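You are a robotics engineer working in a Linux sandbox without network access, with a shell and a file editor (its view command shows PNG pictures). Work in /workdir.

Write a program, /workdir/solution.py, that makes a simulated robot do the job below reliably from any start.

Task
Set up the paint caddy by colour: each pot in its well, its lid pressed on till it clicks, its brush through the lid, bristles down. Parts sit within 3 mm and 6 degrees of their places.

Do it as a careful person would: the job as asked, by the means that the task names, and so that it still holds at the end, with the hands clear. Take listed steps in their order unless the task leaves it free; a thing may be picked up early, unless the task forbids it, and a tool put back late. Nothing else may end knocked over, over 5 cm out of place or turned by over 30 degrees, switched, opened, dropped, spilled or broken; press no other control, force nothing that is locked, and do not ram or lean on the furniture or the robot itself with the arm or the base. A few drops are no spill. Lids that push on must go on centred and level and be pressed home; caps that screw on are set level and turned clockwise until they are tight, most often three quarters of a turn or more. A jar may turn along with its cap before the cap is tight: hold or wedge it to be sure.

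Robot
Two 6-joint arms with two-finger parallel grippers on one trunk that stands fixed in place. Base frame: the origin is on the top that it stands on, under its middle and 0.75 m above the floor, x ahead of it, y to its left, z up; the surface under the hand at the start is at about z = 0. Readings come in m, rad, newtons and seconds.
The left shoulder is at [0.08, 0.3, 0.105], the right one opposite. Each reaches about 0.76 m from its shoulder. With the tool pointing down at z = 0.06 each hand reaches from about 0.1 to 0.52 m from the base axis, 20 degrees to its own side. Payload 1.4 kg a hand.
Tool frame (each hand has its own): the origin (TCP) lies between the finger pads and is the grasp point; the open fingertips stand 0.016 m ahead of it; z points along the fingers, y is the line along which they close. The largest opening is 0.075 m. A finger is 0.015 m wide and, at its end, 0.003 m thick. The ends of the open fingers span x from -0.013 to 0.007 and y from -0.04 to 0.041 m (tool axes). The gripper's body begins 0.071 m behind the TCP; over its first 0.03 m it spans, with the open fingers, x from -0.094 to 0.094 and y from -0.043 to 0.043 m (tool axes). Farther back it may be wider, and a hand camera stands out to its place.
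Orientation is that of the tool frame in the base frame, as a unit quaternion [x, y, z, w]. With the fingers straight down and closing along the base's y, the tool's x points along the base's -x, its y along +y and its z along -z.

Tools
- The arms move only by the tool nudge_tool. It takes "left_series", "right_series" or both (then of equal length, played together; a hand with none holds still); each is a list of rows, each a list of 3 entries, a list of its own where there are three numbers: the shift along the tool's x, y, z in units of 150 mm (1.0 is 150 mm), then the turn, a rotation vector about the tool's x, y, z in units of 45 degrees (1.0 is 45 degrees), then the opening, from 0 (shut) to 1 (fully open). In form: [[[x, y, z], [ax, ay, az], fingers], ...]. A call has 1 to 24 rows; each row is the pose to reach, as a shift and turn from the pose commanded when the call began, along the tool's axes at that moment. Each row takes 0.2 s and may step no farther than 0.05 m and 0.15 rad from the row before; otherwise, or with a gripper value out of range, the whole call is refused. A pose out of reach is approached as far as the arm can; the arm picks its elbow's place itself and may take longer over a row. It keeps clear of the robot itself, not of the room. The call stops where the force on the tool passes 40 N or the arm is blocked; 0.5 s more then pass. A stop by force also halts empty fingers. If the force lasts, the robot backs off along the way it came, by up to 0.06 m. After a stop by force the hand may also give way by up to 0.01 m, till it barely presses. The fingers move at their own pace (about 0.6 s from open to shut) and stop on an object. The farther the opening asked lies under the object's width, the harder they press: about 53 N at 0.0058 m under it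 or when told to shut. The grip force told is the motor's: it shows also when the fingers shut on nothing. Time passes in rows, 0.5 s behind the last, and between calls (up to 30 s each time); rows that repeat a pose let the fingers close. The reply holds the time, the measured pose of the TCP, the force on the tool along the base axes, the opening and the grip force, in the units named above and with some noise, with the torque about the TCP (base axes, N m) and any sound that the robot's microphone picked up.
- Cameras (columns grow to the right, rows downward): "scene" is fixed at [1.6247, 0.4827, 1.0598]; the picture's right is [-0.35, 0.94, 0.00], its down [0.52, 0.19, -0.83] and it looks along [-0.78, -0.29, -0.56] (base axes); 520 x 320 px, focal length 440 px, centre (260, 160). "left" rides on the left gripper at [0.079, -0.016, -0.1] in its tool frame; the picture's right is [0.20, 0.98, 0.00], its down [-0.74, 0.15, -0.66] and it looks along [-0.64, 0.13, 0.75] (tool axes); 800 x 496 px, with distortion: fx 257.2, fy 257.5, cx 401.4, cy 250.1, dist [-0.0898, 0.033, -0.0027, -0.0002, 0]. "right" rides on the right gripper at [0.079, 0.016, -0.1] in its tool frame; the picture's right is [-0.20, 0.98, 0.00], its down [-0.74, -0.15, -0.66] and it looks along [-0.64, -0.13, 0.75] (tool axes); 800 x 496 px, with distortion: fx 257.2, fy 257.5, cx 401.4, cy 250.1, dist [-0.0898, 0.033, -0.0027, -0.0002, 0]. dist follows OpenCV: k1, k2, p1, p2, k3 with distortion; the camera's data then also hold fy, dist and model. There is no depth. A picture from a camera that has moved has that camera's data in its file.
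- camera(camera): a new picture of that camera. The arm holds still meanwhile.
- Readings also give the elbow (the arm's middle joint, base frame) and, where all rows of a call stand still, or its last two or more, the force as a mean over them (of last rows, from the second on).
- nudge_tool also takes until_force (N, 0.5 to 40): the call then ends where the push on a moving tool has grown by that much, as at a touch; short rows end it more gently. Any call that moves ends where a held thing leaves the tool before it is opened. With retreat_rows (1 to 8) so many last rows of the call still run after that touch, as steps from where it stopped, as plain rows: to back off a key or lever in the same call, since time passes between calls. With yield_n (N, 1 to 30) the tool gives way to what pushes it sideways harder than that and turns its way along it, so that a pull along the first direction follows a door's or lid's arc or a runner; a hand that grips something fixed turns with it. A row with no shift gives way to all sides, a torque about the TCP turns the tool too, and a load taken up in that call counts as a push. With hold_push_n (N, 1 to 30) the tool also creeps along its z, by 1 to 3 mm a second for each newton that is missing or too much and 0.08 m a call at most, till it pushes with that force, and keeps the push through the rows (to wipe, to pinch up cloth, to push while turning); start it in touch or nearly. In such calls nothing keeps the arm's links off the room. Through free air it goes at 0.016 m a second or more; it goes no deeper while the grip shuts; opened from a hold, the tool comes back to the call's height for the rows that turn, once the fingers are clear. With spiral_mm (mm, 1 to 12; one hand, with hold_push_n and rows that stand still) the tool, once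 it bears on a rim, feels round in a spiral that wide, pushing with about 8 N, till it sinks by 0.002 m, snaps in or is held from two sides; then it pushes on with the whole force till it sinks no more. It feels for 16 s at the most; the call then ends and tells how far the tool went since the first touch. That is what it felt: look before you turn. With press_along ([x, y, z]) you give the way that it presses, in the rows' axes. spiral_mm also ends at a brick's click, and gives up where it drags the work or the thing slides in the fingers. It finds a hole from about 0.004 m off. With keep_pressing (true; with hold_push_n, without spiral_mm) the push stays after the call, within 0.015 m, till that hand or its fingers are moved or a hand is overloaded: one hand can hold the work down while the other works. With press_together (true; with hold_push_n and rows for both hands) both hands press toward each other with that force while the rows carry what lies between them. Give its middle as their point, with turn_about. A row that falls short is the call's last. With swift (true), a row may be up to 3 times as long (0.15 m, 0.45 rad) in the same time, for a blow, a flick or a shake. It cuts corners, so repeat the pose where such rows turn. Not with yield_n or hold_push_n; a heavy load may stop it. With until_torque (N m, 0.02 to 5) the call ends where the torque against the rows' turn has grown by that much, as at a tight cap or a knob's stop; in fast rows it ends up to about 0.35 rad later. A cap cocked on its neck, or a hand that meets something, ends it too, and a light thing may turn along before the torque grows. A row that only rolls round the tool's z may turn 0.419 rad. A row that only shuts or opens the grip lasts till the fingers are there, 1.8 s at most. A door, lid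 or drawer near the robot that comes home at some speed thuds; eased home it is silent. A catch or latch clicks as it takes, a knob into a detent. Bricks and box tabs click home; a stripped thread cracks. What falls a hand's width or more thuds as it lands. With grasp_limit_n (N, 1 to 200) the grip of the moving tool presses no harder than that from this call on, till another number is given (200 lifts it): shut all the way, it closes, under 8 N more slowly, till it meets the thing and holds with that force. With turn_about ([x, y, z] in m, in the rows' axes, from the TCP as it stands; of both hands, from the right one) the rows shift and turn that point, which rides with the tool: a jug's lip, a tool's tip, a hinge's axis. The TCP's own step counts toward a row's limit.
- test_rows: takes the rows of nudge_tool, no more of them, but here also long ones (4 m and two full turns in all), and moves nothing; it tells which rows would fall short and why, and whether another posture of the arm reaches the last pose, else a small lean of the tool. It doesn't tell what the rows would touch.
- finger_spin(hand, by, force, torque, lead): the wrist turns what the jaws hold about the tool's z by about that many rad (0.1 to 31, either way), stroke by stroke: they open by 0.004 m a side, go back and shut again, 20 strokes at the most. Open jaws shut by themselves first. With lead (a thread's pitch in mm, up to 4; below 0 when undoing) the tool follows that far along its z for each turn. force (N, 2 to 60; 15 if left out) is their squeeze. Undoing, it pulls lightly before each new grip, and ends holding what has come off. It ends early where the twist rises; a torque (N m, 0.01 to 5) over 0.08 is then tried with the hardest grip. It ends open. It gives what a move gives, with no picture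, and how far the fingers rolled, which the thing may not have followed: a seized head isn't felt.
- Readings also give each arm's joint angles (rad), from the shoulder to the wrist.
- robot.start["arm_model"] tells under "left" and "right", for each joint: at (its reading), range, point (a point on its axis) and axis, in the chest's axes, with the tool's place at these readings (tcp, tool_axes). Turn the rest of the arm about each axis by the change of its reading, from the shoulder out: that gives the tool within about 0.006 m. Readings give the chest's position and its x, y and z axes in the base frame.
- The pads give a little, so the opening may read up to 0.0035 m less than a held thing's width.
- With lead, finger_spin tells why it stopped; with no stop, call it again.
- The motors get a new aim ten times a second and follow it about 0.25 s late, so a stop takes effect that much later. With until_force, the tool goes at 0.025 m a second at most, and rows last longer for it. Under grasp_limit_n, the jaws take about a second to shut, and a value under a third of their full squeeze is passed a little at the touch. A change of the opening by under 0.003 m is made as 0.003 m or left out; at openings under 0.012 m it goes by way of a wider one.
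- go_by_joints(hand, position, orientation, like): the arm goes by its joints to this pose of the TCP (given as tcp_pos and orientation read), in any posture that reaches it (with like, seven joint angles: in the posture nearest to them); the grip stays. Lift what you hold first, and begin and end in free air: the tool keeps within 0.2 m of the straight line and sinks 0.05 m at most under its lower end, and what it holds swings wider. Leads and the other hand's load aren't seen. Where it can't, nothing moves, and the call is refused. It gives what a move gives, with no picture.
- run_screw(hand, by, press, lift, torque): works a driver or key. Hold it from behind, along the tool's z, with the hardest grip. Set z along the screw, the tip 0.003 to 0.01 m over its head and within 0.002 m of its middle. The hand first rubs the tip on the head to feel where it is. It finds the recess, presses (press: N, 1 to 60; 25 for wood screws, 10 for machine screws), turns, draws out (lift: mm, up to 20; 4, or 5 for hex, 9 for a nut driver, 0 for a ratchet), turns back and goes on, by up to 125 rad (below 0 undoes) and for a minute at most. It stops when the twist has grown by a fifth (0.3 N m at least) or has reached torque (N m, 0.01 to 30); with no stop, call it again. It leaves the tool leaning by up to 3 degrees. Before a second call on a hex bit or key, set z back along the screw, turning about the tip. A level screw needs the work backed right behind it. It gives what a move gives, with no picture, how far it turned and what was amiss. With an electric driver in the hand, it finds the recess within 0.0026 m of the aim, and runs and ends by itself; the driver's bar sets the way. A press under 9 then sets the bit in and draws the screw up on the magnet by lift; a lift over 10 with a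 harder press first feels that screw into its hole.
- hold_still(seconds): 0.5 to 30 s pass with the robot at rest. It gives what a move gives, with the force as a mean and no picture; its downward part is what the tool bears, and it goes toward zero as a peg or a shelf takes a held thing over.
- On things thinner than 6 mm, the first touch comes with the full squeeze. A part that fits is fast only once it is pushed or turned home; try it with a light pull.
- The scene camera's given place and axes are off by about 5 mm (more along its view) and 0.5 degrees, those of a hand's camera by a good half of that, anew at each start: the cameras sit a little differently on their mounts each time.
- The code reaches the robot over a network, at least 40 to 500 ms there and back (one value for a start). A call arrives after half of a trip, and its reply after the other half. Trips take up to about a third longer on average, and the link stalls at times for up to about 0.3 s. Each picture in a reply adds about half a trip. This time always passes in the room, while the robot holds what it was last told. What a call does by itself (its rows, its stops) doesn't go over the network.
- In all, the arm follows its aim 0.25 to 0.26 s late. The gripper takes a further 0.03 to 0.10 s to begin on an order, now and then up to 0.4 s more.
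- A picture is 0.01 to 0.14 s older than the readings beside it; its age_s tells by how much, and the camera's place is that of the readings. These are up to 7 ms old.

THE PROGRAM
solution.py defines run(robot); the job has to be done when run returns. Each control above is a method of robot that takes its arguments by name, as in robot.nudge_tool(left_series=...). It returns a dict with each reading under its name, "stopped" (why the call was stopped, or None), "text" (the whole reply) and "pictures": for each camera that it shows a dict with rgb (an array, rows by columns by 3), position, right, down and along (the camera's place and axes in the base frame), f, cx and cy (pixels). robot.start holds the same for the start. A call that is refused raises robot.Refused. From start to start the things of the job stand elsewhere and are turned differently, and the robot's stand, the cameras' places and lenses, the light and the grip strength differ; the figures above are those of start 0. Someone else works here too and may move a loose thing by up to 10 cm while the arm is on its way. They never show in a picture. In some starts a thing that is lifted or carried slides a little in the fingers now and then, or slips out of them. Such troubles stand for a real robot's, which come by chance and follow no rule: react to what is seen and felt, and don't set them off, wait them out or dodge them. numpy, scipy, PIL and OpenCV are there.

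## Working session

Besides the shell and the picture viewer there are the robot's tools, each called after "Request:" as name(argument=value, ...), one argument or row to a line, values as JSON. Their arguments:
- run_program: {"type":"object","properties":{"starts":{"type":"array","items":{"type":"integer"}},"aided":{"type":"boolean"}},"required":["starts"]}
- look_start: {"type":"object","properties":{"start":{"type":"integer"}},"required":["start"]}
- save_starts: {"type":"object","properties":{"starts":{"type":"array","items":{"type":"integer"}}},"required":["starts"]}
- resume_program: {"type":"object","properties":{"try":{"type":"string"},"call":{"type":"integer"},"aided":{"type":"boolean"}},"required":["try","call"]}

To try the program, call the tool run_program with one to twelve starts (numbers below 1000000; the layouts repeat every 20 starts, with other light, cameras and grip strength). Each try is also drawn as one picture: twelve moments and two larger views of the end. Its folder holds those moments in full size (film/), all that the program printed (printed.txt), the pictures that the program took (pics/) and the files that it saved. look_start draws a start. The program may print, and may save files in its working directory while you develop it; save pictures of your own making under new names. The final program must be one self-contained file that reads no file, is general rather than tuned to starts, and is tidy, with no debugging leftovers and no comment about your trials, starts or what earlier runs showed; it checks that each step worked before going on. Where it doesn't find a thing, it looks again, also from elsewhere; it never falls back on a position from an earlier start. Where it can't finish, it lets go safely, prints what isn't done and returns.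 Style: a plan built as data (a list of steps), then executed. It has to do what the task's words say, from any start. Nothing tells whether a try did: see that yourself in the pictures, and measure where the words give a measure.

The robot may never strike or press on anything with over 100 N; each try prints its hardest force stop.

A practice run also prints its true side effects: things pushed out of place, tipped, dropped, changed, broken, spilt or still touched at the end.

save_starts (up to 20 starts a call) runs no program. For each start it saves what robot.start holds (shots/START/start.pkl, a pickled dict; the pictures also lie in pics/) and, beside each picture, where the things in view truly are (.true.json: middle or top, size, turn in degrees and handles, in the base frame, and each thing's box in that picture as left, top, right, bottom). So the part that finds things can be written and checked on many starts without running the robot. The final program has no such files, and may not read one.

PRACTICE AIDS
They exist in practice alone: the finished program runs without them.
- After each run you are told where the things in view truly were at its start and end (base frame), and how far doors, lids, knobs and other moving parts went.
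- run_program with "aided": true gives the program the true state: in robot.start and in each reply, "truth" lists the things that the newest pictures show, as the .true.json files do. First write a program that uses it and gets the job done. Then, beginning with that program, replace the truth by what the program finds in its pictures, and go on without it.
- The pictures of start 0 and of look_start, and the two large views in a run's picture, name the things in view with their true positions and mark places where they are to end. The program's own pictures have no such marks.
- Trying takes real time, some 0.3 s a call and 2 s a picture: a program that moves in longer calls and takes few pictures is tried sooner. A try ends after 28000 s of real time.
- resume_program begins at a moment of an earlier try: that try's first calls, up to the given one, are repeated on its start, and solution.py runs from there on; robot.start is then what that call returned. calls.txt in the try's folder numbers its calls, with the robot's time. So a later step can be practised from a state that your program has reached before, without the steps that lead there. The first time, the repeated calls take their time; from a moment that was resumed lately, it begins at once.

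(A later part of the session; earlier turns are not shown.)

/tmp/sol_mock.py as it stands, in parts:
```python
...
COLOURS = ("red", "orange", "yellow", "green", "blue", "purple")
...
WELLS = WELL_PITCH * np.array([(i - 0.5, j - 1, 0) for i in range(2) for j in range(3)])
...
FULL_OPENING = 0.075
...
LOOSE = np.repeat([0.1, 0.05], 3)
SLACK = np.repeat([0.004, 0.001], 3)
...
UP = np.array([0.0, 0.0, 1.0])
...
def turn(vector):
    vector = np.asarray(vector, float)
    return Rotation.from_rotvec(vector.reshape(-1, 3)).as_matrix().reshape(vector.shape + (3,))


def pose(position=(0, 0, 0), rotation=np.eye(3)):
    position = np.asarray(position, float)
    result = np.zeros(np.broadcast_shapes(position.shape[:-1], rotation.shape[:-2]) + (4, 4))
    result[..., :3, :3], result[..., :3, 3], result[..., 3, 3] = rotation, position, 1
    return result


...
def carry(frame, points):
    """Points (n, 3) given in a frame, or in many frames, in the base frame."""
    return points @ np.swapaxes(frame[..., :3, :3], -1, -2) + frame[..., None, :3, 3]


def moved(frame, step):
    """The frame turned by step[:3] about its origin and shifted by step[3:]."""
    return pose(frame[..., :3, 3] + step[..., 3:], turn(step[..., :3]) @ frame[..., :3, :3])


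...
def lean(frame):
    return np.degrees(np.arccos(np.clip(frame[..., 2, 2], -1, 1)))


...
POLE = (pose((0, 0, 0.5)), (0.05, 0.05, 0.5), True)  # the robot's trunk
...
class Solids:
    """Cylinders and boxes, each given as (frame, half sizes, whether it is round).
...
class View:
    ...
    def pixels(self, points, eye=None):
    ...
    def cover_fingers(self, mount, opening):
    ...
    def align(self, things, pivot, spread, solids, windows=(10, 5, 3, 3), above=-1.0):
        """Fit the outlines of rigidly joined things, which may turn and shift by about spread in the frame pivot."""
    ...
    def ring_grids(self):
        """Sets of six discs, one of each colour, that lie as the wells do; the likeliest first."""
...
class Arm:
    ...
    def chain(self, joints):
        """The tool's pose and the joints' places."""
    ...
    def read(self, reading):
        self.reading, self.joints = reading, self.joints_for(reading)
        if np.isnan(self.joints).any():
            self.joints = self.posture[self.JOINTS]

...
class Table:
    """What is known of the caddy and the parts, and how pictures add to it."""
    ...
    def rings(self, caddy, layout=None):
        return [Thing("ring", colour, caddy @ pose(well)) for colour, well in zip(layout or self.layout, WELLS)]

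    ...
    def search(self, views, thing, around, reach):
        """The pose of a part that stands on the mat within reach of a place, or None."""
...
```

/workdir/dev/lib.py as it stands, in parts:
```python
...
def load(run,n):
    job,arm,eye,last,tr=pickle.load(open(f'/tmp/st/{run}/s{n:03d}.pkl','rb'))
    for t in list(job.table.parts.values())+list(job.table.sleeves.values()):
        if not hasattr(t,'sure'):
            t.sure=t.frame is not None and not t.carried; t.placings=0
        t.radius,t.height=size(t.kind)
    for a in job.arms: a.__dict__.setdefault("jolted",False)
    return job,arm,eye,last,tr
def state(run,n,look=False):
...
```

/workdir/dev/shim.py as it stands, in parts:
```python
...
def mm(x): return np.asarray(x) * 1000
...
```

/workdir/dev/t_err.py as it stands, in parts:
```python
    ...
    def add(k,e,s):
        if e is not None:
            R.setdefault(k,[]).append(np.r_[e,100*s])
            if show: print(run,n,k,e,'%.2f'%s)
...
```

```bash
cd /workdir && export OMP_NUM_THREADS=1 && ls runs | tail -30; cat dev/shim.py; (for s in 30 35 24 41; do python3 dev/replay.py 14_$s own > /tmp/rep_14_$s.txt 2>&1; done) & (for s in 46 22 27 58; do python3 dev/replay.py 14_$s own > /tmp/rep_14_$s.txt 2>&1; done) ; wait; ls /tmp/st; df -h /tmp | tail -1
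```

```text
006_start7
007_start7
008_start7
009_start0
009_start3
010_start1
010_start11
010_start18
010_start6
011_start0
012_start13
012_start18
012_start5
012_start9
013_start28
013_start30
013_start32
013_start34
013_start35
013_start36
013_start37
013_start39
014_start22
014_start24
014_start27
014_start30
014_start35
014_start41
014_start46
014_start58


# ---- dev shim
import pickle as _pickle, time as _time, traceback as _tb
np.set_printoptions(precision=1, suppress=True, linewidth=200)
_LOG = []
LIMIT = 1700
_STATE = {'t': 0, 'n': 0, 'pics': 0}
def dbg(*a):
    if len(a) == 1 and (a[0] is None or isinstance(a[0], list)): return
    print(f"[{_STATE['n']} p{_STATE['pics']} {_STATE['t']:.0f}s]", *a)
def mm(x): return np.asarray(x) * 1000
def desc(T): return f"{mm(T[:3,3])} ax{np.degrees(T[:2,2])}"
class _Logged:
    def __init__(self, robot):
        self._r = robot; self.start = robot.start; self.Refused = robot.Refused
    def __getattr__(self, name):
        def call(**kw):
            if _STATE['t'] > LIMIT: raise SystemError('dev time limit')
            r = getattr(self._r, name)(**kw)
            _STATE['n'] += 1; _STATE['t'] = r.get('time') or _STATE['t']
            if name == 'camera': _STATE['pics'] += 1; _STATE['truth'] = r.get('truth')
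            slim = dict(r); slim['pictures'] = {c: {k: v for k, v in p.items() if k != 'rgb'} for c, p in r.get('pictures', {}).items()}
            _LOG.append((name, kw, slim))
            extra = [l for l in r['text'].splitlines() if not any(l.startswith(p) for p in ('time', 'left_', 'right_', 'chest', 'taken', 'left joints', 'right joints', 'truth'))]
            if extra or r['stopped']: dbg('REPLY', name, r['stopped'], extra)
            return r
        return call
_run = run
def run(robot):
    t = _time.time(); c = _time.process_time()
    try:
        _run(_Logged(robot))
    except Exception:
        _tb.print_exc(); print(_tb.format_exc())
    finally:
        for v in _KEPT: keep(v)
        if getattr(robot, 'replay', False) is not True:
            _pickle.dump((robot.start, _LOG), open('log.pkl', 'wb'))
        print('real', round(_time.time() - t), 'cpu', round(_time.process_time() - c))
Fit.__repr__ = lambda f: f"<{f.matched} s{f.support:.2f} c{f.coverage:.2f}>"

_KEPT = []
KEEP_DIR = '.'
def draw(view, scale=1):
    im = cv2.resize(np.clip(view.image, 0, 255).astype(np.uint8)[..., ::-1], None, fx=scale, fy=scale, interpolation=cv2.INTER_CUBIC).copy()
    for here, m, t in getattr(view, 'drawn', []):
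        for p, a, b in zip(here, m, t):
            cv2.circle(im, tuple(np.rint((p + .5) * scale - .5).astype(int).tolist()), 0 if scale < 2 else 1, (255, 255, 255) if a else (255, 0, 255) if b else (255, 255, 0), -1)
    return im
def keep(view):
    if KEEP_DIR != '.': cv2.imwrite(f"{KEEP_DIR}/p{view.number:03d}.png", draw(view, 2)[:700])
_vinit = View.__init__
def _vi(self, *a):
    _vinit(self, *a); self.number = _STATE['pics']
View.__init__ = _vi

import sys as _sys, types as _types, base64 as _b64, zlib as _zlib
_mod = _types.ModuleType('sol'); _sys.modules['sol'] = _mod
for _c in (Job, Arm, Table, Thing, View, Solids):
    _c.__module__ = 'sol'; setattr(_mod, _c.__name__, _c)
def _gs(self):
    return {k: v for k, v in self.__dict__.items() if k != 'robot'}
Job.__getstate__ = Arm.__getstate__ = _gs
def checkpoint(job, **extra):
    extra.pop('view', None)
    if KEEP_DIR == '.': _pickle.dump((job, extra, dict(_STATE)), open(f"ck_{_STATE['n']:04d}.pkl", 'wb'))
    print('CHECKPOINT', _STATE['n'])
def restore(robot):
    job, extra, state = _pickle.loads(_zlib.decompress(_b64.b64decode(RESUME)))
    _STATE.update(state)
    job.robot = robot
    for a in job.arms: a.robot = robot
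    return job, extra
def later(view):
    if KEEP_DIR != '.': _KEPT.append(view)
def truth(thing, table=None):
    c = [t for t in _STATE.get('truth') or [] if thing.kind in t['name']]
    if not c or thing.frame is None: return ''
    t = min(c, key=lambda t: distance(np.array(t['centre']), thing.middle))
    return f"TRUE mid {mm(t['centre'])} tilt {t['tilt']} mine-true {mm(thing.middle - t['centre'])}"
10_1
10_11
10_6
12_13
12_18
12_5
12_9
13_28
13_30
13_32
13_34
13_35
13_36
13_37
13_39
14_22
14_24
14_27
14_30
14_35
14_41
14_46
14_58
9_0
9_3
/dev/vda        252G  4.2G   78G   6% /
```

```bash
cd /workdir; cat dev/t_err.py dev/t_final.py; grep -h -E "TROUBLE|BLOCKED|GONE|MOVED|REPLY.*(stop|thud)|^(red|orange|yellow|green|blue|purple) " runs/014_start{22,24,27,35,41,46,58}/printed.txt | cut -c1-170 | head -70
```

```text
exec(open('/workdir/dev/lib.py').read())
RUNS='13_28 13_30 13_32 13_34 13_36 13_37 13_39 12_5 12_9 12_13 12_18 10_1 10_6 10_11 9_0 9_3'.split()
def to_true(T):
    yc=round((T.caddy[1,3]-.025)/.05)*.05+.025; xc=.39 if T.caddy[0,3]>.32 else .26
    R=np.eye(3) if T.caddy[0,0]>0 else turn(UP*np.pi)
    return pose((xc,yc,CADDY_TOP),R)@inverse(T.caddy)
def err(T,t,frame,arm):
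    M=to_true(T); mid=carry(M,Thing(t.kind,frame=frame).middle[None])[0]
    c=[x for x in _STATE['truth'] or [] if t.kind in x['name']]
    if not c: return None
    e=min((x['centre']-mid for x in c),key=np.linalg.norm)
    al=unit(-arm.here[:3,0]*(1,1,0))
    return mm([e@al,e@np.cross(UP,al)*(1 if arm.name=='right' else -1),e[2]]) if np.linalg.norm(e)<.012 else None
def bench(runs,kinds=KINDS,show=False,held=False):
  R={}
  for run in runs:
   for n in range(11,count(run)+1):
    job,arm,eye,last,tr=load(run,n); T=job.table
    if not job.surveyed or (held and not arm.held) or not T.on_caddy(arm.here[:3,3]): continue
    near=[t for t in T.parts.values() if t.kind in kinds and t.frame is not None and t is not arm.held and distance(t.middle[:2],arm.here[:2,3])<.04 and not any(o.kind!=t.kind and o.frame is not None and o.middle[2]>t.middle[2] and distance(o.middle[:2],t.middle[:2])<.01 for o in T.parts.values())]
    if not (arm.held.kind in kinds if arm.held else near): continue
    job,arm,v=state(run,n,True); T=job.table
    def add(k,e,s):
        if e is not None:
            R.setdefault(k,[]).append(np.r_[e,100*s])
            if show: print(run,n,k,e,'%.2f'%s)
    if arm.held: add('held '+arm.held.kind,err(T,arm.held,arm.here@arm.in_hand,arm),0)
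    else:
        for t in near:
            t=T.parts[t.kind,t.colour]; f,fit=T.locate(v,t,t.frame)
            if fit.good(.6): add(('seated ' if T.on_caddy(t.middle) else 'loose ')+t.kind,err(T,t,f,arm),fit.support)
  for k,a in sorted(R.items()): a=np.array(a); print('  ',k,len(a),'true-mine',a.mean(0),'sd',a.std(0),'max %.1f'%np.hypot(a[:,0],a[:,1]).max())
if __name__=='__main__' and len(sys.argv)>1:
    for a in sys.argv[1:]:
        if '=' in a: exec(a)
    bench([a for a in sys.argv[1:] if a[0].isdigit()] or RUNS,[k for k in KINDS if k in sys.argv] or KINDS,show='show' in sys.argv,held='held' in sys.argv)
import pickle,glob,sys,numpy as np
np.set_printoptions(precision=1,suppress=True,linewidth=200)
rows=[]
for d in sorted(sum([glob.glob('runs/%s*'%a) for a in sys.argv[1:]],[])):
    st,log=pickle.load(open(d+'/log.pkl','rb'))
    if not st.get('truth'): continue
    br=np.array([t['centre'] for t in st['truth'] if 'brush' in t['name']])
    sx=br[0,0]; ys=br[:,1]
    yc=(ys.min()+ys.max())/2
    if len(br)<6 and np.ptp(ys)<.24: print(d,'brush missing'); yc=round((yc+(0.025 if abs(ys.min()+.15)<1e-3 and ys.max()<.06 else 0)*-1)/.025)*.025
    xc=.39 if sx<.3 else .26
    wells=np.array([(xc+i*.044,yc+j*.088) for i in(-1,1) for j in(-1,0,1)])
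    last={}
    for n,kw,r in log[-12:]:
        for t in r.get('truth') or []:
            c=np.array(t['centre']); k=np.linalg.norm(wells-c[:2],axis=1).argmin()
            if np.linalg.norm(wells[k]-c[:2])<.02: last[t['name'].split()[-1],k]=((c[:2]-wells[k])*1000,t['tilt'])
    print(d,xc,yc)
    for kind in('pot','lid','brush'):
        print('  %-6s'%kind,'  '.join('(%+.0f %+.0f)%s'%(*last[kind,k][0],'t%d'%last[kind,k][1] if last[kind,k][1] else '  ') if (kind,k) in last else '   ...   ' for k in range(6)))
        for k in range(6):
            if (kind,k) in last and np.abs(last[kind,k][0]).max()<5 and xc>.3: rows.append((kind,k,*last[kind,k][0]))
for kind in('pot','lid','brush'):
    for k in range(6):
        a=np.array([r[2:] for r in rows if r[0]==kind and r[1]==k])
        if len(a): print(kind,k,len(a),a.mean(0),a.std(0))
[35 p14 100s] MOVED red pot [408.3 325.1  35.1] -> [416.9 325.7   6.5] ax[ 0. -0.]
[370 p60 521s] left 12.0 green lid BLOCKED
[588 p99 770s] MOVED orange brush [427.1 -80.2  95.6] -> [407.1 -88.6  25.7] ax[23.9 10. ]
[557 p93 757s] MOVED orange brush [433.8 -80.3  95.6] -> [416.7 -86.4  23.9] ax[20.1  7.8]
[36 p14 101s] GONE yellow pot <1 s0.01 c0.81>
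[36 p14 101s] MOVED yellow pot [529.8 224.3  27.9] -> [607.1 187.5  -7.1] ax[-0.1 -0.2]
yellow pot: things have moved
[36 p14 101s] TROUBLE None
[579 p94 953s] MOVED orange brush [443.  -75.7  95.6] -> [426.8 -81.9  24.5] ax[19.8  7.8]
[78 p22 156s] MOVED yellow pot [ 107.9 -159.8   35.1] -> [ 118.1 -151.5   11.7] ax[-14.8  -2.8]
[248 p46 385s] REPLY nudge_tool stopped in row 10 (left hand): the held thing left the tool; the commanded pose is now the measured one ['heard: thud', 'stopped in row 10
blue lid: the left arm was stopped: stopped in row 10 (left hand): the held thing left the tool; the commanded pose is now the measured one
[249 p46 386s] TROUBLE None
[259 p50 403s] MOVED blue lid [430.9 167.7 269.8] -> [460.3 194.2   8.1] ax[0. 0.]
```

```bash
cd /workdir && grep -h -E "spot|sight|caddy" runs/014_start30/printed.txt | head -40 | cut -c1-220
```

```text
[12 p4 26s] spot ['red', 'purple', 'blue', 'green', 'yellow', 'orange'] [387.3 -58.9  32. ] ax[2.  0.6] <245 s0.72 c0.88>
[12 p4 26s] sight left <247 s0.73 c0.88> off [ 0.4  0.2 -0.1  0.  -0.  -0. ]
[31 p13 73s] spot ['red', 'purple', 'blue', 'green', 'yellow', 'orange'] [388.3 -34.2  50.1] ax[-2.1 -4.9] <231 s0.73 c0.83>
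[31 p13 73s] sight right <235 s0.75 c0.82> off [ 1.2 -1.6  0.5  0.4  0.1 -0.4]
[33 p14 78s] sight right <215 s0.65 c0.86> off [-27.4   6.7   2.7   0.7 -16.5 -10.9]
[35 p15 82s] sight right <217 s0.69 c0.82> off [-3.8 -0.7  1.6  1.7 -3.3  0.8]
[39 p16 94s] sight left <226 s0.77 c0.76> off [-13.4   1.5   4.6   5.3   0.   10.3]
[41 p17 98s] sight left <236 s0.75 c0.82> off [ 4.1  7.9  2.8 -0.1  2.4 -4. ]
[41 p17 98s] sight left <0 s0.00 c0.00> off [0. 0. 0. 0. 0. 0.]
[41 p17 98s] sight left <162 s0.95 c0.45> off [11.   6.3  1.1  2.5 -1.1 -7.4]
[41 p17 98s] sight left <196 s0.65 c0.78> off [-8.4 -0.6  3.6  1.3  0.5  2.5]
[41 p17 98s] sight right <161 s0.56 c0.74> off [17.7  1.2  0.2 -2.2  8.5  1.8]
[41 p17 98s] sight right <183 s0.60 c0.79> off [ -5.6 -10.3  -2.5   5.9  -4.    0.3]
[41 p17 98s] sight right <0 s0.00 c0.00> off [0. 0. 0. 0. 0. 0.]
[41 p17 98s] sight right <40 s0.38 c0.27> off [ -9.5   6.3 -28.9  -2.9 -11.8 -14. ]
[41 p17 98s] sight right <254 s0.77 c0.86> off [ 1.7 -0.7  0.4  0.7  0.6 -2.2]
[41 p17 98s] sight right <239 s0.71 c0.88> off [-12.1 -15.8   0.3   3.4  -3.5  -1.2]
[41 p17 98s] sight right <242 s0.76 c0.83> off [ 1.  -1.3 -0.4 -0.2  1.7 -0.3]
[41 p17 98s] sight right <231 s0.89 c0.68> off [-6.4 -0.5  1.8  1.3 -3.  -3.1]
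[41 p17 98s] sight right <216 s0.66 c0.86> off [-10.    3.3   1.3   0.1  -3.9  -4.3]
[41 p17 98s] sight right <217 s0.69 c0.82> off [-3.9  1.2  1.4  1.1 -2.2  0.4]
[41 p17 98s] caddy [378.7 -68.   37. ] ax[0. 0.] ['red', 'purple', 'blue', 'green', 'yellow', 'orange'] [array([ 30. , -17.8,  -7.4,  15.2,  10.9, -33.6,  60.1, -36.6,   0. ,  -3.7,   0.8,   1.4,   2.5,   1.5,   0.6,  -0
[45 p18 117s] sight right <154 s0.57 c0.71> off [ 3.6 -8.8  0.2  3.6  2.6 -0.1]
[47 p19 122s] sight right <53 s0.66 c0.21> off [-4.2  8.5  2.   1.7 -1.9 -6.1]
[49 p20 128s] sight right <119 s1.00 c0.31> off [10.   1.5  4.6 -2.8  4.1  0.5]
[52 p21 137s] sight right <0 s0.00 c0.00> off [0. 0. 0. 0. 0. 0.]
[56 p22 148s] sight left <235 s0.75 c0.82> off [-10.    5.8   0.2   0.5  -1.4   3.6]
[60 p23 158s] sight right <0 s0.00 c0.08> off [0. 0. 0. 0. 0. 0.]
[63 p24 166s] sight left <156 s0.74 c0.55> off [-15.6  13.1  -2.7   1.9  -0.5   2.7]
[65 p25 173s] sight left <0 s0.00 c0.00> off [0. 0. 0. 0. 0. 0.]
[67 p26 179s] sight left <34 s1.00 c0.09> off [ 2.1  9.6 -0.9  1.4 -2.2 -1.9]
[79 p27 198s] sight left <101 s0.74 c0.35> off [13.6  6.5  8.6  1.3  5.4  0.6]
[81 p28 200s] sight left <64 s0.77 c0.22> off [ 8.1 12.2  1.6  0.6  2.6 -0.8]
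[90 p29 210s] sight left <205 s0.67 c0.80> off [ 7.9  9.2 -4.7 -1.9 -0.4 -0.9]
[95 p30 227s] sight right <0 s0.00 c0.00> off [0. 0. 0. 0. 0. 0.]
[107 p31 247s] sight right <87 s0.51 c0.44> off [-11.5  -0.   -4.8   3.1  -2.7  -3.5]
[109 p32 249s] sight right <36 s0.27 c0.34> off [ 17.  -24.3 -25.4   8.3   4.3  -5.1]
[118 p33 259s] sight right <46 s0.33 c0.36> off [  8.3  -5.7 -21.5   7.6   3.4  -5.1]
[121 p34 264s] sight right <125 s0.56 c0.59> off [-8.7  3.   2.6 -1.9  0.  -5.5]
[131 p35 278s] sight right <197 s0.80 c0.64> off [-4.5  3.9  4.7 -2.4 -0.6 -2.1]
```

```bash
cd /workdir && export OMP_NUM_THREADS=1 && cat > dev/t_spot.py <<'EOF'
"""t_spot.py RUN_START...: all candidate grids in the survey's pictures, with each ring's own support"""
exec(open('/workdir/dev/t_err.py').read().split("if __name__")[0])
for run in sys.argv[1:]:
    print(run)
    for n in range(1,13):
        job,arm,eye,last,tr=load(run,n)
        if job.surveyed: break
        job,arm,v=state(run,n); v.eye=arm.chain(arm.joints)[0]@arm.given_mount; v.cover_fingers(arm.mount,FULL_OPENING)
        T=Table(); seen=set()
        for discs in v.ring_grids():
            layout, centres = [COLOURS[d[0]] for d in discs], np.array([d[1] for d in discs])
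            key=tuple(centres.round(3).ravel())
            if key in seen: continue
            seen.add(key)
            across = centres[3:].mean(0) - centres[:3].mean(0)
            frame = pose(centres.mean(0), turn(UP * np.arctan2(across[1], across[0])))
            def misses(step):
                wells = carry(moved(frame, step), WELLS)
                return np.r_[np.ravel(v.pixels(wells) - v.pixels(centres)), 3 * step / LOOSE]
            frame = moved(frame, least_squares(misses, np.zeros(6), x_scale=LOOSE).x)
            fit = v.align(T.rings(frame, layout), frame, LOOSE, Solids([POLE]))
            f=fit.motion@frame
            each=[v.align([r],r.frame,SLACK/4,Solids([POLE]),(3,)) for r in T.rings(f,layout)]
            print('  ',n,arm.name,''.join(c[0] for c in layout),mm(f[:3,3]).round(),'lean %.0f'%lean(f),fit,' '.join('%2d/%.2f'%(e.matched,e.support) for e in each))
EOF
(python3 dev/t_spot.py 14_30 13_30 14_35 14_24 14_41 14_46 14_22 14_27 14_58 > /tmp/o1.txt 2>&1 &  python3 dev/t_spot.py 13_28 13_32 13_34 13_36 13_37 13_39 12_5 12_9 12_13 12_18 10_1 10_6 10_11 9_0 9_3 > /tmp/o2.txt 2>&1; wait); cat /tmp/o1.txt | cut -c1-150 | head -120
```

```text
14_30
   3 left rpbgyo [388. -59.  28.] lean 2 <246 s0.72 c0.89>  5/0.14 51/0.96 59/0.98 28/0.44 40/0.62 64/1.00
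   3 left pbgyor [385.  29.  28.] lean 2 <344 s0.93 c0.96> 50/0.98 59/0.98 64/1.00 42/0.66 64/1.00 64/1.00
   3 left roygbp [385.  29.  28.] lean 2 <344 s0.93 c0.96> 64/1.00 64/1.00 42/0.66 64/1.00 59/0.98 50/0.98
   3 left oygbpr [388. -59.  28.] lean 2 <246 s0.72 c0.89> 64/1.00 40/0.62 28/0.44 59/0.98 51/0.96  5/0.14
   4 left roygbp [393.  26.  33.] lean 2 <255 s0.85 c0.78> 42/1.00 47/0.89 27/0.50 43/0.90 42/0.93 53/0.93
   9 right roygbp [387.  54.  51.] lean 6 <378 s1.00 c0.99> 64/1.00 64/1.00 63/0.98 64/1.00 64/1.00 59/1.00
   9 right pbgyor [387.  54.  51.] lean 6 <378 s1.00 c0.99> 59/1.00 64/1.00 64/1.00 63/0.98 64/1.00 64/1.00
   10 right pbgyor [405.  34.  63.] lean 4 <369 s0.99 c0.97> 64/1.00 64/1.00 64/1.00 61/0.95 52/1.00 64/1.00
   11 right roygbp [392.  48.  60.] lean 5 <365 s0.99 c0.96> 64/1.00 64/1.00 61/0.95 64/1.00 54/1.00 58/1.00
   11 right pbgyor [392.  48.  60.] lean 5 <365 s0.99 c0.96> 58/1.00 54/1.00 64/1.00 61/0.95 64/1.00 64/1.00
   11 right oygbpr [390. -40.  54.] lean 5 <242 s0.76 c0.83> 64/1.00 62/0.97  4/0.09 54/1.00 58/1.00  1/0.03
   12 right roygbp [408.  34.  46.] lean 4 <360 s1.00 c0.94> 64/1.00 64/1.00 64/1.00 64/1.00 64/1.00 40/1.00
   12 right pbgyor [408.  34.  46.] lean 4 <360 s1.00 c0.94> 40/1.00 64/1.00 64/1.00 64/1.00 64/1.00 64/1.00
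13_30
   3 left rpbgyo [387. -59.  28.] lean 2 <238 s0.69 c0.89>  5/0.13 50/0.94 59/0.98 28/0.44 36/0.56 63/0.98
   3 left roygbp [385.  29.  28.] lean 2 <340 s0.92 c0.96> 64/1.00 63/0.98 37/0.58 64/1.00 59/0.98 53/0.98
   3 left oygbpr [387. -59.  28.] lean 2 <238 s0.69 c0.89> 63/0.98 36/0.56 28/0.44 59/0.98 50/0.94  5/0.13
   3 left pbgyor [385.  29.  28.] lean 2 <340 s0.92 c0.96> 53/0.98 59/0.98 64/1.00 37/0.58 63/0.98 64/1.00
   4 left roygbp [393.  26.  33.] lean 2 <258 s0.89 c0.76> 42/1.00 48/0.94 31/0.58 44/0.94 42/0.98 53/0.96
   9 right pbgyor [387.  54.  52.] lean 6 <377 s1.00 c0.98> 58/1.00 64/1.00 64/1.00 63/0.98 64/1.00 64/1.00
   9 right roygbp [387.  54.  52.] lean 6 <377 s1.00 c0.98> 64/1.00 64/1.00 63/0.98 64/1.00 64/1.00 58/1.00
   10 right pbgyor [396.  45.  58.] lean 5 <376 s1.00 c0.98> 56/1.00 64/1.00 64/1.00 64/1.00 64/1.00 64/1.00
   10 right roygbp [396.  45.  58.] lean 5 <376 s1.00 c0.98> 64/1.00 64/1.00 64/1.00 64/1.00 64/1.00 56/1.00
   11 right roygbp [408.  34.  47.] lean 4 <354 s0.99 c0.93> 64/1.00 64/1.00 62/0.97 64/1.00 64/1.00 36/1.00
   12 left roygbp [388.  22.  32.] lean 2 <370 s0.99 c0.97> 64/1.00 64/1.00 64/1.00 59/1.00 55/0.96 64/1.00
   12 left pbgyor [388.  22.  32.] lean 2 <370 s0.99 c0.97> 64/1.00 55/0.96 59/1.00 64/1.00 64/1.00 64/1.00
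14_35
   3 left pbgyor [390. -88.  38.] lean 2 <356 s0.99 c0.93> 64/1.00 64/1.00 38/1.00 61/0.95 64/1.00 64/1.00
   3 left roygbp [390. -88.  38.] lean 2 <356 s0.99 c0.93> 64/1.00 64/1.00 61/0.95 38/1.00 64/1.00 64/1.00
   3 left oygbpr [ 386. -176.   40.] lean 2 <263 s0.74 c0.93> 64/1.00 62/0.97  3/0.06 64/1.00 64/1.00  9/0.18
   3 left rpbgyo [ 386. -176.   40.] lean 2 <263 s0.74 c0.93>  9/0.18 64/1.00 64/1.00  3/0.06 62/0.97 64/1.00
   4 left pbgyor [379. -92.  35.] lean 2 <282 s0.87 c0.84> 48/0.86 53/0.98 53/0.98 29/0.53 49/0.98 57/1.00
   4 left roygbp [379. -92.  35.] lean 2 <282 s0.87 c0.84> 57/1.00 49/0.98 29/0.53 53/0.98 53/0.98 48/0.86
   9 right pbgyor [384. -62.  37.] lean 3 <342 s1.00 c0.89> 45/1.00 52/1.00 53/1.00 64/1.00 64/1.00 64/1.00
   9 right roygbp [384. -62.  37.] lean 3 <342 s1.00 c0.89> 64/1.00 64/1.00 64/1.00 53/1.00 52/1.00 45/1.00
   10 right roygbp [396. -76.  45.] lean 1 <383 s1.00 c1.00> 64/1.00 64/1.00 64/1.00 64/1.00 64/1.00 64/1.00
   10 right pbgyor [396. -76.  45.] lean 1 <383 s1.00 c1.00> 64/1.00 64/1.00 64/1.00 64/1.00 64/1.00 64/1.00
   11 right pbgyor [386. -66.  43.] lean 3 <340 s0.99 c0.89> 54/1.00 46/0.98 48/0.98 64/1.00 64/1.00 64/1.00
   11 right roygbp [386. -66.  43.] lean 3 <340 s0.99 c0.89> 64/1.00 64/1.00 64/1.00 48/0.98 46/0.98 54/1.00
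   12 left pbgyor [388. -91.  34.] lean 2 <319 s0.96 c0.87> 44/0.94 51/0.96 46/0.98 51/0.88 64/1.00 64/1.00
   12 left roygbp [388. -91.  34.] lean 2 <319 s0.96 c0.87> 64/1.00 64/1.00 51/0.88 46/0.98 51/0.96 44/0.94
14_24
   9 right pbgyor [381.  52.  38.] lean 5 <299 s0.93 c0.83> 44/0.92 41/0.91 41/0.89 55/0.93 57/0.97 64/1.00
   9 right roygbp [381.  52.  38.] lean 5 <299 s0.93 c0.83> 64/1.00 57/0.97 55/0.93 41/0.89 41/0.91 44/0.92
   9 right oygbpr [379. -36.  30.] lean 5 <209 s0.73 c0.74> 57/0.97 54/0.92 11/0.25 41/0.91 44/0.92  2/0.07
   10 right roygbp [404.  39.  45.] lean 3 <360 s1.00 c0.94> 64/1.00 64/1.00 64/1.00 64/1.00 64/1.00 40/1.00
   10 right pbgyor [404.  39.  45.] lean 3 <360 s1.00 c0.94> 40/1.00 64/1.00 64/1.00 64/1.00 64/1.00 64/1.00
14_41
   2 left pbgyor [383. -78.  37.] lean 3 <281 s0.82 c0.89> 42/1.00 64/1.00 64/1.00 21/0.34 34/0.69 64/1.00
   2 left roygbp [383. -78.  37.] lean 3 <281 s0.82 c0.89> 64/1.00 34/0.69 21/0.34 64/1.00 64/1.00 42/1.00
   3 left pbgyor [384. -75.  39.] lean 3 <347 s0.99 c0.91> 64/1.00 64/1.00 30/1.00 61/0.95 64/1.00 64/1.00
   3 left oygbpr [ 385. -164.   40.] lean 2 <263 s0.72 c0.96> 64/1.00 61/0.95  5/0.09 64/1.00 64/1.00  6/0.11
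   3 left roygbp [384. -75.  39.] lean 3 <347 s0.99 c0.91> 64/1.00 64/1.00 61/0.95 30/1.00 64/1.00 64/1.00
   4 left roygbp [388. -73.  32.] lean 2 <272 s0.86 c0.82> 59/1.00 37/0.84 22/0.41 53/1.00 54/1.00 47/0.92
   4 left pbgyor [388. -73.  32.] lean 2 <272 s0.86 c0.82> 47/0.92 54/1.00 53/1.00 22/0.41 37/0.84 59/1.00
   9 right roygbp [388. -70.  36.] lean 3 <347 s0.99 c0.91> 62/0.97 64/1.00 63/0.98 57/0.98 47/1.00 51/0.98
   9 right pbgyor [388. -70.  36.] lean 3 <347 s0.99 c0.91> 51/0.98 47/1.00 57/0.98 63/0.98 64/1.00 62/0.97
   10 right pbgyor [393. -69.  41.] lean 2 <384 s1.00 c1.00> 64/1.00 64/1.00 64/1.00 64/1.00 64/1.00 64/1.00
   10 right roygbp [393. -69.  41.] lean 2 <384 s1.00 c1.00> 64/1.00 64/1.00 64/1.00 64/1.00 64/1.00 64/1.00
   12 left roygbp [385. -72.  35.] lean 2 <302 s0.90 c0.87> 60/0.94 64/1.00 40/0.69 45/1.00 51/0.96 42/0.84
   12 left pbgyor [385. -72.  35.] lean 2 <302 s0.90 c0.87> 42/0.84 51/0.96 45/1.00 40/0.69 64/1.00 60/0.94
   12 left oygbpr [ 386. -160.   35.] lean 2 <209 s0.73 c0.75> 64/1.00 40/0.69 15/0.31 51/0.96 43/0.86  1/0.05
14_46
   7 right roygbp [388. -86.  21.] lean 3 <273 s0.99 c0.72> 64/1.00 64/1.00 38/1.00 38/0.93 42/1.00 28/0.97
   7 right pbgyor [388. -86.  21.] lean 3 <273 s0.99 c0.72> 28/0.97 42/1.00 38/0.93 38/1.00 64/1.00 64/1.00
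   9 right roygbp [389. -89.  31.] lean 2 <353 s0.99 c0.92> 64/1.00 64/1.00 63/0.98 56/0.98 51/1.00 54/0.98
   9 right pbgyor [389. -89.  31.] lean 2 <353 s0.99 c0.92> 54/0.98 51/1.00 56/0.98 63/0.98 64/1.00 64/1.00
   9 right rpbgyo [ 389. -177.   33.] lean 3 <241 s0.74 c0.85>  4/0.13 54/0.98 51/1.00  6/0.11 64/1.00 64/1.00
   10 right roygbp [384. -81.  25.] lean 3 <333 s0.96 c0.90> 64/1.00 64/1.00 60/0.94 40/0.93 51/0.96 58/1.00
   10 right pbgyor [384. -81.  25.] lean 3 <333 s0.96 c0.90> 58/1.00 51/0.96 40/0.93 60/0.94 64/1.00 64/1.00
   11 left roygbp [392. -60.  36.] lean 2 <378 s1.00 c0.98> 64/1.00 64/1.00 64/1.00 64/1.00 64/1.00 58/1.00
   11 left pbgyor [392. -60.  36.] lean 2 <378 s1.00 c0.98> 58/1.00 64/1.00 64/1.00 64/1.00 64/1.00 64/1.00
   11 left oygbpr [ 390. -148.   32.] lean 2 <255 s0.76 c0.87> 64/1.00 64/1.00  5/0.10 64/1.00 58/1.00  1/0.03
   11 left rpbgyo [ 390. -148.   32.] lean 2 <255 s0.76 c0.87>  1/0.03 58/1.00 64/1.00  5/0.10 64/1.00 64/1.00
   12 left pbgyor [388. -64.  33.] lean 2 <354 s1.00 c0.92> 64/1.00 64/1.00 35/1.00 63/0.98 64/1.00 64/1.00
   12 left roygbp [388. -64.  33.] lean 2 <354 s1.00 c0.92> 64/1.00 64/1.00 63/0.98 35/1.00 64/1.00 64/1.00
   12 left oygbpr [ 386. -152.   31.] lean 2 <264 s0.78 c0.88> 64/1.00 63/0.98  3/0.08 64/1.00 64/1.00  5/0.11
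14_22
   2 left roygbp [387.  14.  30.] lean 1 <337 s0.92 c0.95> 64/1.00 64/1.00 38/0.59 64/1.00 59/1.00 47/0.92
   3 left oygbpr [394. -72.  33.] lean 1 <227 s0.72 c0.83> 64/1.00 64/1.00  4/0.09 29/1.00 64/1.00  2/0.04
   9 right pbgyor [395.  21.  40.] lean 1 <360 s0.99 c0.94> 53/1.00 57/0.97 58/1.00 64/1.00 64/1.00 64/1.00
   9 right roygbp [395.  21.  40.] lean 1 <360 s0.99 c0.94> 64/1.00 64/1.00 64/1.00 58/1.00 57/0.97 53/1.00
   9 right oygbpr [391. -67.  40.] lean 1 <241 s0.73 c0.86> 64/1.00 64/1.00  2/0.04 57/0.97 53/1.00  0/0.00
   10 right roygbp [393.  14.  32.] lean 2 <384 s1.00 c1.00> 64/1.00 64/1.00 64/1.00 64/1.00 64/1.00 64/1.00
   10 right pbgyor [393.  14.  32.] lean 2 <384 s1.00 c1.00> 64/1.00 64/1.00 64/1.00 64/1.00 64/1.00 64/1.00
   12 left roygbp [398.  22.  31.] lean 1 <382 s0.99 c1.00> 64/1.00 64/1.00 64/1.00 64/1.00 64/1.00 62/0.97
   12 left pbgyor [398.  22.  31.] lean 1 <382 s0.99 c1.00> 62/0.97 64/1.00 64/1.00 64/1.00 64/1.00 64/1.00
   12 left oygbpr [398. -66.  32.] lean 1 <255 s0.73 c0.91> 64/1.00 64/1.00  0/0.00 64/1.00 62/0.97  1/0.02
   12 left rpbgyo [398. -66.  32.] lean 1 <255 s0.73 c0.91>  1/0.02 62/0.97 64/1.00  0/0.00 64/1.00 64/1.00
14_27
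   2 left pbgyor [394. -78.  52.] lean 2 <258 s0.78 c0.86> 34/0.79 64/1.00 64/1.00 18/0.28 19/0.49 50/0.89
   2 left oygbpr [ 397. -170.   49.] lean 3 <196 s0.64 c0.80> 20/0.49 20/0.34 35/0.55 64/1.00 34/0.77 27/0.77
   2 left rpbgyo [ 397. -170.   49.] lean 3 <196 s0.64 c0.80> 27/0.77 34/0.77 64/1.00 35/0.55 20/0.34 20/0.49
   3 left pbgyor [392. -87.  51.] lean 2 <357 s0.99 c0.93> 63/0.98 64/1.00 39/1.00 62/0.97 64/1.00 64/1.00
   3 left oygbpr [ 393. -175.   54.] lean 4 <274 s0.76 c0.94> 64/1.00 54/0.84 27/0.49 64/1.00 64/1.00  8/0.16
   3 left roygbp [392. -87.  51.] lean 2 <357 s0.99 c0.93> 64/1.00 64/1.00 62/0.97 39/1.00 64/1.00 63/0.98
   3 left rpbgyo [ 393. -175.   54.] lean 4 <274 s0.76 c0.94>  8/0.16 64/1.00 64/1.00 27/0.49 54/0.84 64/1.00
   5 right rpbgyo [ 385. -170.   53.] lean 5 <128 s0.39 c0.86> 17/0.28 37/0.69 26/0.47  6/0.09 22/0.42 19/0.39
   9 right pbgyor [391. -74.  30.] lean 2 <384 s1.00 c1.00> 64/1.00 64/1.00 64/1.00 64/1.00 64/1.00 64/1.00
   9 right roygbp [391. -74.  30.] lean 2 <384 s1.00 c1.00> 64/1.00 64/1.00 64/1.00 64/1.00 64/1.00 64/1.00
   10 right roygbp [397. -84.  37.] lean 3 <346 s0.98 c0.92> 63/0.98 64/1.00 59/0.92 57/1.00 50/0.98 52/0.96
   10 right pbgyor [397. -84.  37.] lean 3 <346 s0.98 c0.92> 52/0.96 50/0.98 57/1.00 59/0.92 64/1.00 63/0.98
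   10 right rpbgyo [ 401. -172.   41.] lean 3 <233 s0.71 c0.85>  2/0.06 53/0.98 50/0.98  5/0.09 58/0.91 64/1.00
   10 right oygbpr [ 401. -172.   41.] lean 3 <233 s0.71 c0.85> 64/1.00 58/0.91  5/0.09 50/0.98 53/0.98  2/0.06
   12 left pbgyor [387. -91.  52.] lean 3 <314 s0.96 c0.85> 47/0.98 48/1.00 45/1.00 46/0.78 64/1.00 64/1.00
   12 left oygbpr [ 387. -179.   57.] lean 3 <215 s0.75 c0.75> 64/1.00 46/0.78 15/0.34 48/1.00 46/0.96  2/0.10
   12 left roygbp [387. -91.  52.] lean 3 <314 s0.96 c0.85> 64/1.00 64/1.00 46/0.78 45/1.00 48/1.00 47/0.98
14_58
   4 left pbgyor [251. 100.  42.] lean 5 <384 s1.00 c1.00> 64/1.00 64/1.00 64/1.00 64/1.00 64/1.00 64/1.00
   4 left roygbp [251. 100.  42.] lean 5 <384 s1.00 c1.00> 64/1.00 64/1.00 64/1.00 64/1.00 64/1.00 64/1.00
   5 right roygbp [264. 141.  56.] lean 3 <360 s1.00 c0.94> 64/1.00 64/1.00 40/1.00 64/1.00 64/1.00 64/1.00
   5 right pbgyor [264. 141.  56.] lean 3 <360 s1.00 c0.94> 64/1.00 64/1.00 64/1.00 40/1.00 64/1.00 64/1.00
   6 right oygbpr [263. 224.  50.] lean 1 <130 s0.47 c0.72> 20/0.65 12/0.24 21/0.38 56/0.88 17/0.34  6/0.21
   9 right roygbp [263. 148.  52.] lean 4 <383 s1.00 c1.00> 64/1.00 64/1.00 63/0.98 64/1.00 64/1.00 64/1.00
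   9 right pbgyor [263. 148.  52.] lean 4 <383 s1.00 c1.00> 64/1.00 64/1.00 64/1.00 63/0.98 64/1.00 64/1.00
   10 right roygbp [262. 146.  52.] lean 3 <384 s1.00 c1.00> 64/1.00 64/1.00 64/1.00 64/1.00 64/1.00 64/1.00
   10 right pbgyor [262. 146.  52.] lean 3 <384 s1.00 c1.00> 64/1.00 64/1.00 64/1.00 64/1.00 64/1.00 64/1.00
   11 left pbgyor [271. 125.  44.] lean 3 <372 s1.00 c0.97> 64/1.00 64/1.00 64/1.00 52/0.98 64/1.00 64/1.00
   11 left roygbp [271. 125.  44.] lean 3 <372 s1.00 c0.97> 64/1.00 64/1.00 52/0.98 64/1.00 64/1.00 64/1.00
```

```bash
cd /workdir && cat /tmp/o1.txt /tmp/o2.txt | python3 -c "
import sys,re
for l in sys.stdin:
    m=re.search(r'(\d+) (left|right) (\w{6}) .*lean (\d+) <(\d+) s([\d.]+) c([\d.]+)> (.*)',l)
    if not m: run=l.strip(); continue
    e=[int(x.split('/')[0]) for x in m[8].split()]
    true=m[3] in('roygbp','pbgyor')
    if (true and (min(e)<30 or float(m[6])<.86)) or (not true and (min(e)>9 or float(m[6])>.77)): print(run,'TRUE ' if true else 'FALSE',l.strip())
"; cat /tmp/o1.txt /tmp/o2.txt | grep -E "left|right" | awk '{print $3}' | sort | uniq -c
```

```text
14_30 TRUE  4 left roygbp [393.  26.  33.] lean 2 <255 s0.85 c0.78> 42/1.00 47/0.89 27/0.50 43/0.90 42/0.93 53/0.93
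14_35 TRUE  4 left pbgyor [379. -92.  35.] lean 2 <282 s0.87 c0.84> 48/0.86 53/0.98 53/0.98 29/0.53 49/0.98 57/1.00
14_35 TRUE  4 left roygbp [379. -92.  35.] lean 2 <282 s0.87 c0.84> 57/1.00 49/0.98 29/0.53 53/0.98 53/0.98 48/0.86
14_41 TRUE  2 left pbgyor [383. -78.  37.] lean 3 <281 s0.82 c0.89> 42/1.00 64/1.00 64/1.00 21/0.34 34/0.69 64/1.00
14_41 TRUE  2 left roygbp [383. -78.  37.] lean 3 <281 s0.82 c0.89> 64/1.00 34/0.69 21/0.34 64/1.00 64/1.00 42/1.00
14_41 TRUE  4 left roygbp [388. -73.  32.] lean 2 <272 s0.86 c0.82> 59/1.00 37/0.84 22/0.41 53/1.00 54/1.00 47/0.92
14_41 TRUE  4 left pbgyor [388. -73.  32.] lean 2 <272 s0.86 c0.82> 47/0.92 54/1.00 53/1.00 22/0.41 37/0.84 59/1.00
14_46 TRUE  7 right roygbp [388. -86.  21.] lean 3 <273 s0.99 c0.72> 64/1.00 64/1.00 38/1.00 38/0.93 42/1.00 28/0.97
14_46 TRUE  7 right pbgyor [388. -86.  21.] lean 3 <273 s0.99 c0.72> 28/0.97 42/1.00 38/0.93 38/1.00 64/1.00 64/1.00
14_46 FALSE 12 left oygbpr [ 386. -152.   31.] lean 2 <264 s0.78 c0.88> 64/1.00 63/0.98  3/0.08 64/1.00 64/1.00  5/0.11
14_27 TRUE  2 left pbgyor [394. -78.  52.] lean 2 <258 s0.78 c0.86> 34/0.79 64/1.00 64/1.00 18/0.28 19/0.49 50/0.89
14_27 FALSE 2 left oygbpr [ 397. -170.   49.] lean 3 <196 s0.64 c0.80> 20/0.49 20/0.34 35/0.55 64/1.00 34/0.77 27/0.77
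14_27 FALSE 2 left rpbgyo [ 397. -170.   49.] lean 3 <196 s0.64 c0.80> 27/0.77 34/0.77 64/1.00 35/0.55 20/0.34 20/0.49
13_28 TRUE  4 left pbgyor [391. -78.  30.] lean 1 <268 s0.87 c0.80> 44/0.94 53/0.98 54/1.00 22/0.42 36/0.84 58/1.00
13_34 TRUE  4 left pbgyor [395. -79.  42.] lean 3 <281 s0.86 c0.85> 50/0.88 53/0.98 53/0.96 27/0.48 43/0.88 55/0.98
13_34 TRUE  4 left roygbp [395. -79.  42.] lean 3 <281 s0.86 c0.85> 55/0.98 43/0.88 27/0.48 53/0.96 53/0.98 50/0.88
13_34 TRUE  5 right roygbp [393. -56.  49.] lean 1 <231 s0.83 c0.73> 34/1.00 30/0.77 18/0.38 53/0.96 51/0.94 49/0.98
13_34 TRUE  5 right pbgyor [393. -56.  49.] lean 1 <231 s0.83 c0.73> 49/0.98 51/0.94 53/0.96 18/0.38 30/0.77 34/1.00
13_34 FALSE 5 right rpbgyo [ 376. -151.   58.] lean 1 <134 s0.46 c0.76> 11/0.20 32/0.67 49/0.91 12/0.26 20/0.40 13/0.35
13_36 TRUE  5 right pbgyor [371. -54.  46.] lean 6 <241 s0.81 c0.77> 42/0.95 54/0.96 54/0.96 29/0.45 29/0.78 38/0.95
13_36 TRUE  5 right roygbp [371. -54.  46.] lean 6 <241 s0.81 c0.77> 38/0.95 29/0.78 29/0.45 54/0.96 54/0.96 42/0.95
13_36 FALSE 12 left rpbgyo [ 392. -178.   50.] lean 3 <256 s0.78 c0.86>  5/0.11 64/1.00 64/1.00  1/0.04 58/0.91 64/1.00
13_37 FALSE 3 left oygbpr [ 389. -183.   53.] lean 6 <274 s0.80 c0.89> 64/1.00 63/0.98 15/0.36 64/1.00 64/1.00  7/0.16
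13_37 FALSE 5 right rpbgyo [ 391. -168.   51.] lean 2 <156 s0.55 c0.74> 12/0.24 34/0.64 41/0.75 10/0.31 13/0.35 40/0.74
13_39 FALSE 5 right rpbgyo [ 370. -171.   41.] lean 4 <138 s0.49 c0.74> 20/0.36 20/0.41 55/0.96 14/0.25 16/0.52 17/0.50
12_5 FALSE 2 left oygbpr [ 397. -270.   60.] lean 4 <272 s0.74 c0.96> 52/0.84 47/0.77 37/0.58 64/1.00 61/0.95 24/0.49
12_5 FALSE 9 right oygbpr [ 390. -265.   37.] lean 1 <246 s0.78 c0.82> 64/1.00 63/0.98  3/0.06 57/0.98 58/0.98  0/0.00
12_13 TRUE  2 left pbgyor [ 382. -130.   46.] lean 1 <294 s0.80 c0.96> 45/0.73 64/1.00 64/1.00 29/0.47 39/0.61 51/1.00
12_13 TRUE  2 left roygbp [ 382. -130.   46.] lean 1 <294 s0.80 c0.96> 51/1.00 39/0.61 29/0.47 64/1.00 64/1.00 45/0.73
12_13 FALSE 2 left rpbgyo [ 387. -222.   44.] lean 2 <232 s0.65 c0.92> 35/0.80 39/0.62 64/1.00 27/0.42 33/0.61 47/0.73
12_13 FALSE 2 left oygbpr [ 387. -222.   44.] lean 2 <232 s0.65 c0.92> 47/0.73 33/0.61 27/0.42 64/1.00 39/0.62 35/0.80
12_18 TRUE  7 right pbgyor [266. 124.  43.] lean 3 <301 s0.93 c0.85> 64/1.00 64/1.00 64/1.00 10/0.32 37/0.97 64/1.00
12_18 TRUE  7 right roygbp [266. 124.  43.] lean 3 <301 s0.93 c0.85> 64/1.00 37/0.97 10/0.32 64/1.00 64/1.00 64/1.00
10_1 TRUE  3 left pbgyor [385. -76.  36.] lean 2 <330 s0.87 c0.98> 64/1.00 64/1.00 64/1.00 20/0.34 54/0.84 64/1.00
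10_1 TRUE  3 left roygbp [385. -76.  36.] lean 2 <330 s0.87 c0.98> 64/1.00 54/0.84 20/0.34 64/1.00 64/1.00 64/1.00
10_1 FALSE 3 left oygbpr [ 386. -164.   36.] lean 2 <248 s0.65 c0.99> 55/0.86 30/0.47 31/0.48 64/1.00 64/1.00 13/0.21
10_6 TRUE  3 left roygbp [378. -70.  22.] lean 2 <338 s0.90 c0.98> 64/1.00 60/0.94 24/0.42 64/1.00 64/1.00 64/1.00
10_6 TRUE  3 left pbgyor [378. -70.  22.] lean 2 <338 s0.90 c0.98> 64/1.00 64/1.00 64/1.00 24/0.42 60/0.94 64/1.00
10_6 FALSE 3 left oygbpr [ 377. -160.   17.] lean 2 <254 s0.69 c0.96> 59/0.92 21/0.35 36/0.56 64/1.00 64/1.00 17/0.31
10_6 FALSE 3 left rpbgyo [ 377. -160.   17.] lean 2 <254 s0.69 c0.96> 17/0.31 64/1.00 64/1.00 36/0.56 21/0.35 59/0.92
10_6 FALSE 10 left oygbpr [ 392. -154.   22.] lean 2 <230 s0.71 c0.84> 63/0.98 46/0.72 26/0.41 48/0.98 43/1.00 13/0.33
10_6 FALSE 11 left oygbpr [ 374. -157.   18.] lean 3 <259 s0.78 c0.86> 64/1.00 57/0.89  8/0.15 64/1.00 64/1.00  3/0.14
10_6 FALSE 11 left rpbgyo [ 374. -157.   18.] lean 3 <259 s0.78 c0.86>  3/0.14 64/1.00 64/1.00  8/0.15 57/0.89 64/1.00
10_11 TRUE  3 left pbgyor [385. -90.  53.] lean 3 <335 s0.91 c0.96> 64/1.00 64/1.00 64/1.00 26/0.45 64/1.00 55/1.00
10_11 TRUE  3 left roygbp [385. -90.  53.] lean 3 <335 s0.91 c0.96> 55/1.00 64/1.00 26/0.45 64/1.00 64/1.00 64/1.00
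10_11 FALSE 3 left oygbpr [ 383. -180.   54.] lean 3 <261 s0.70 c0.97> 63/0.98 26/0.46 36/0.56 64/1.00 64/1.00 18/0.32
10_11 FALSE 3 left rpbgyo [ 383. -180.   54.] lean 3 <261 s0.70 c0.97> 18/0.32 64/1.00 64/1.00 36/0.56 26/0.46 63/0.98
10_11 TRUE  8 right roygbp [383. -71.  35.] lean 3 <275 s0.93 c0.77> 44/0.96 52/0.91 59/0.92 29/0.91 39/0.91 53/0.96
10_11 TRUE  8 right pbgyor [383. -71.  35.] lean 3 <275 s0.93 c0.77> 53/0.96 39/0.91 29/0.91 59/0.92 52/0.91 44/0.96
9_0 FALSE 3 left oygbpr [ 400. -121.   48.] lean 2 <252 s0.69 c0.95> 51/1.00 24/0.38 33/0.52 64/1.00 64/1.00 18/0.33
9_0 TRUE  3 left pbgyor [398. -32.  48.] lean 2 <331 s0.90 c0.95> 64/1.00 64/1.00 64/1.00 24/0.41 51/1.00 64/1.00
9_0 TRUE  3 left roygbp [398. -32.  48.] lean 2 <331 s0.90 c0.95> 64/1.00 51/1.00 24/0.41 64/1.00 64/1.00 64/1.00
9_0 FALSE 3 left rpbgyo [ 400. -121.   48.] lean 2 <252 s0.69 c0.95> 18/0.33 64/1.00 64/1.00 33/0.52 24/0.38 51/1.00
9_0 TRUE  12 left pbgyor [402. -14.  32.] lean 2 <324 s0.86 c0.98> 64/1.00 64/1.00 64/1.00 24/0.42 46/0.72 64/1.00
9_0 TRUE  12 left roygbp [402. -14.  32.] lean 2 <324 s0.86 c0.98> 64/1.00 46/0.72 24/0.42 64/1.00 64/1.00 64/1.00
9_0 FALSE 12 left oygbpr [ 404. -103.   28.] lean 3 <233 s0.66 c0.92> 44/0.69 25/0.40 32/0.50 64/1.00 64/1.00 19/0.51
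9_0 FALSE 12 left rpbgyo [ 404. -103.   28.] lean 3 <233 s0.66 c0.92> 19/0.51 64/1.00 64/1.00 32/0.50 25/0.40 44/0.69
9_3 TRUE  3 left roygbp [ 392. -137.   61.] lean 5 <312 s0.87 c0.93> 48/1.00 49/0.77 22/0.40 64/1.00 64/1.00 64/1.00
9_3 FALSE 7 right oygbpr [ 390. -214.   34.] lean 2 <264 s0.82 c0.84> 64/1.00 59/0.98 21/0.41 63/0.98 54/0.95  8/0.35
9_3 FALSE 7 right rpbgyo [ 390. -214.   34.] lean 2 <264 s0.82 c0.84>  8/0.35 54/0.95 63/0.98 21/0.41 59/0.98 64/1.00
9_3 FALSE 8 right oygbpr [ 400. -214.   39.] lean 1 <272 s0.81 c0.87> 64/1.00 54/0.84 20/0.34 61/1.00 57/1.00 13/0.42
9_3 FALSE 8 right rpbgyo [ 400. -214.   39.] lean 1 <272 s0.81 c0.87> 13/0.42 57/1.00 61/1.00 20/0.34 54/0.84 64/1.00
9_3 FALSE 9 left oygbpr [ 384. -230.   55.] lean 6 <262 s0.82 c0.84> 64/1.00 56/0.88  8/0.38 64/1.00 64/1.00  4/0.09
9_3 FALSE 9 left rpbgyo [ 384. -230.   55.] lean 6 <262 s0.82 c0.84>  4/0.09 64/1.00 64/1.00  8/0.38 56/0.88 64/1.00
     52 oygbpr
    126 pbgyor
    130 roygbp
     41 rpbgyo
```

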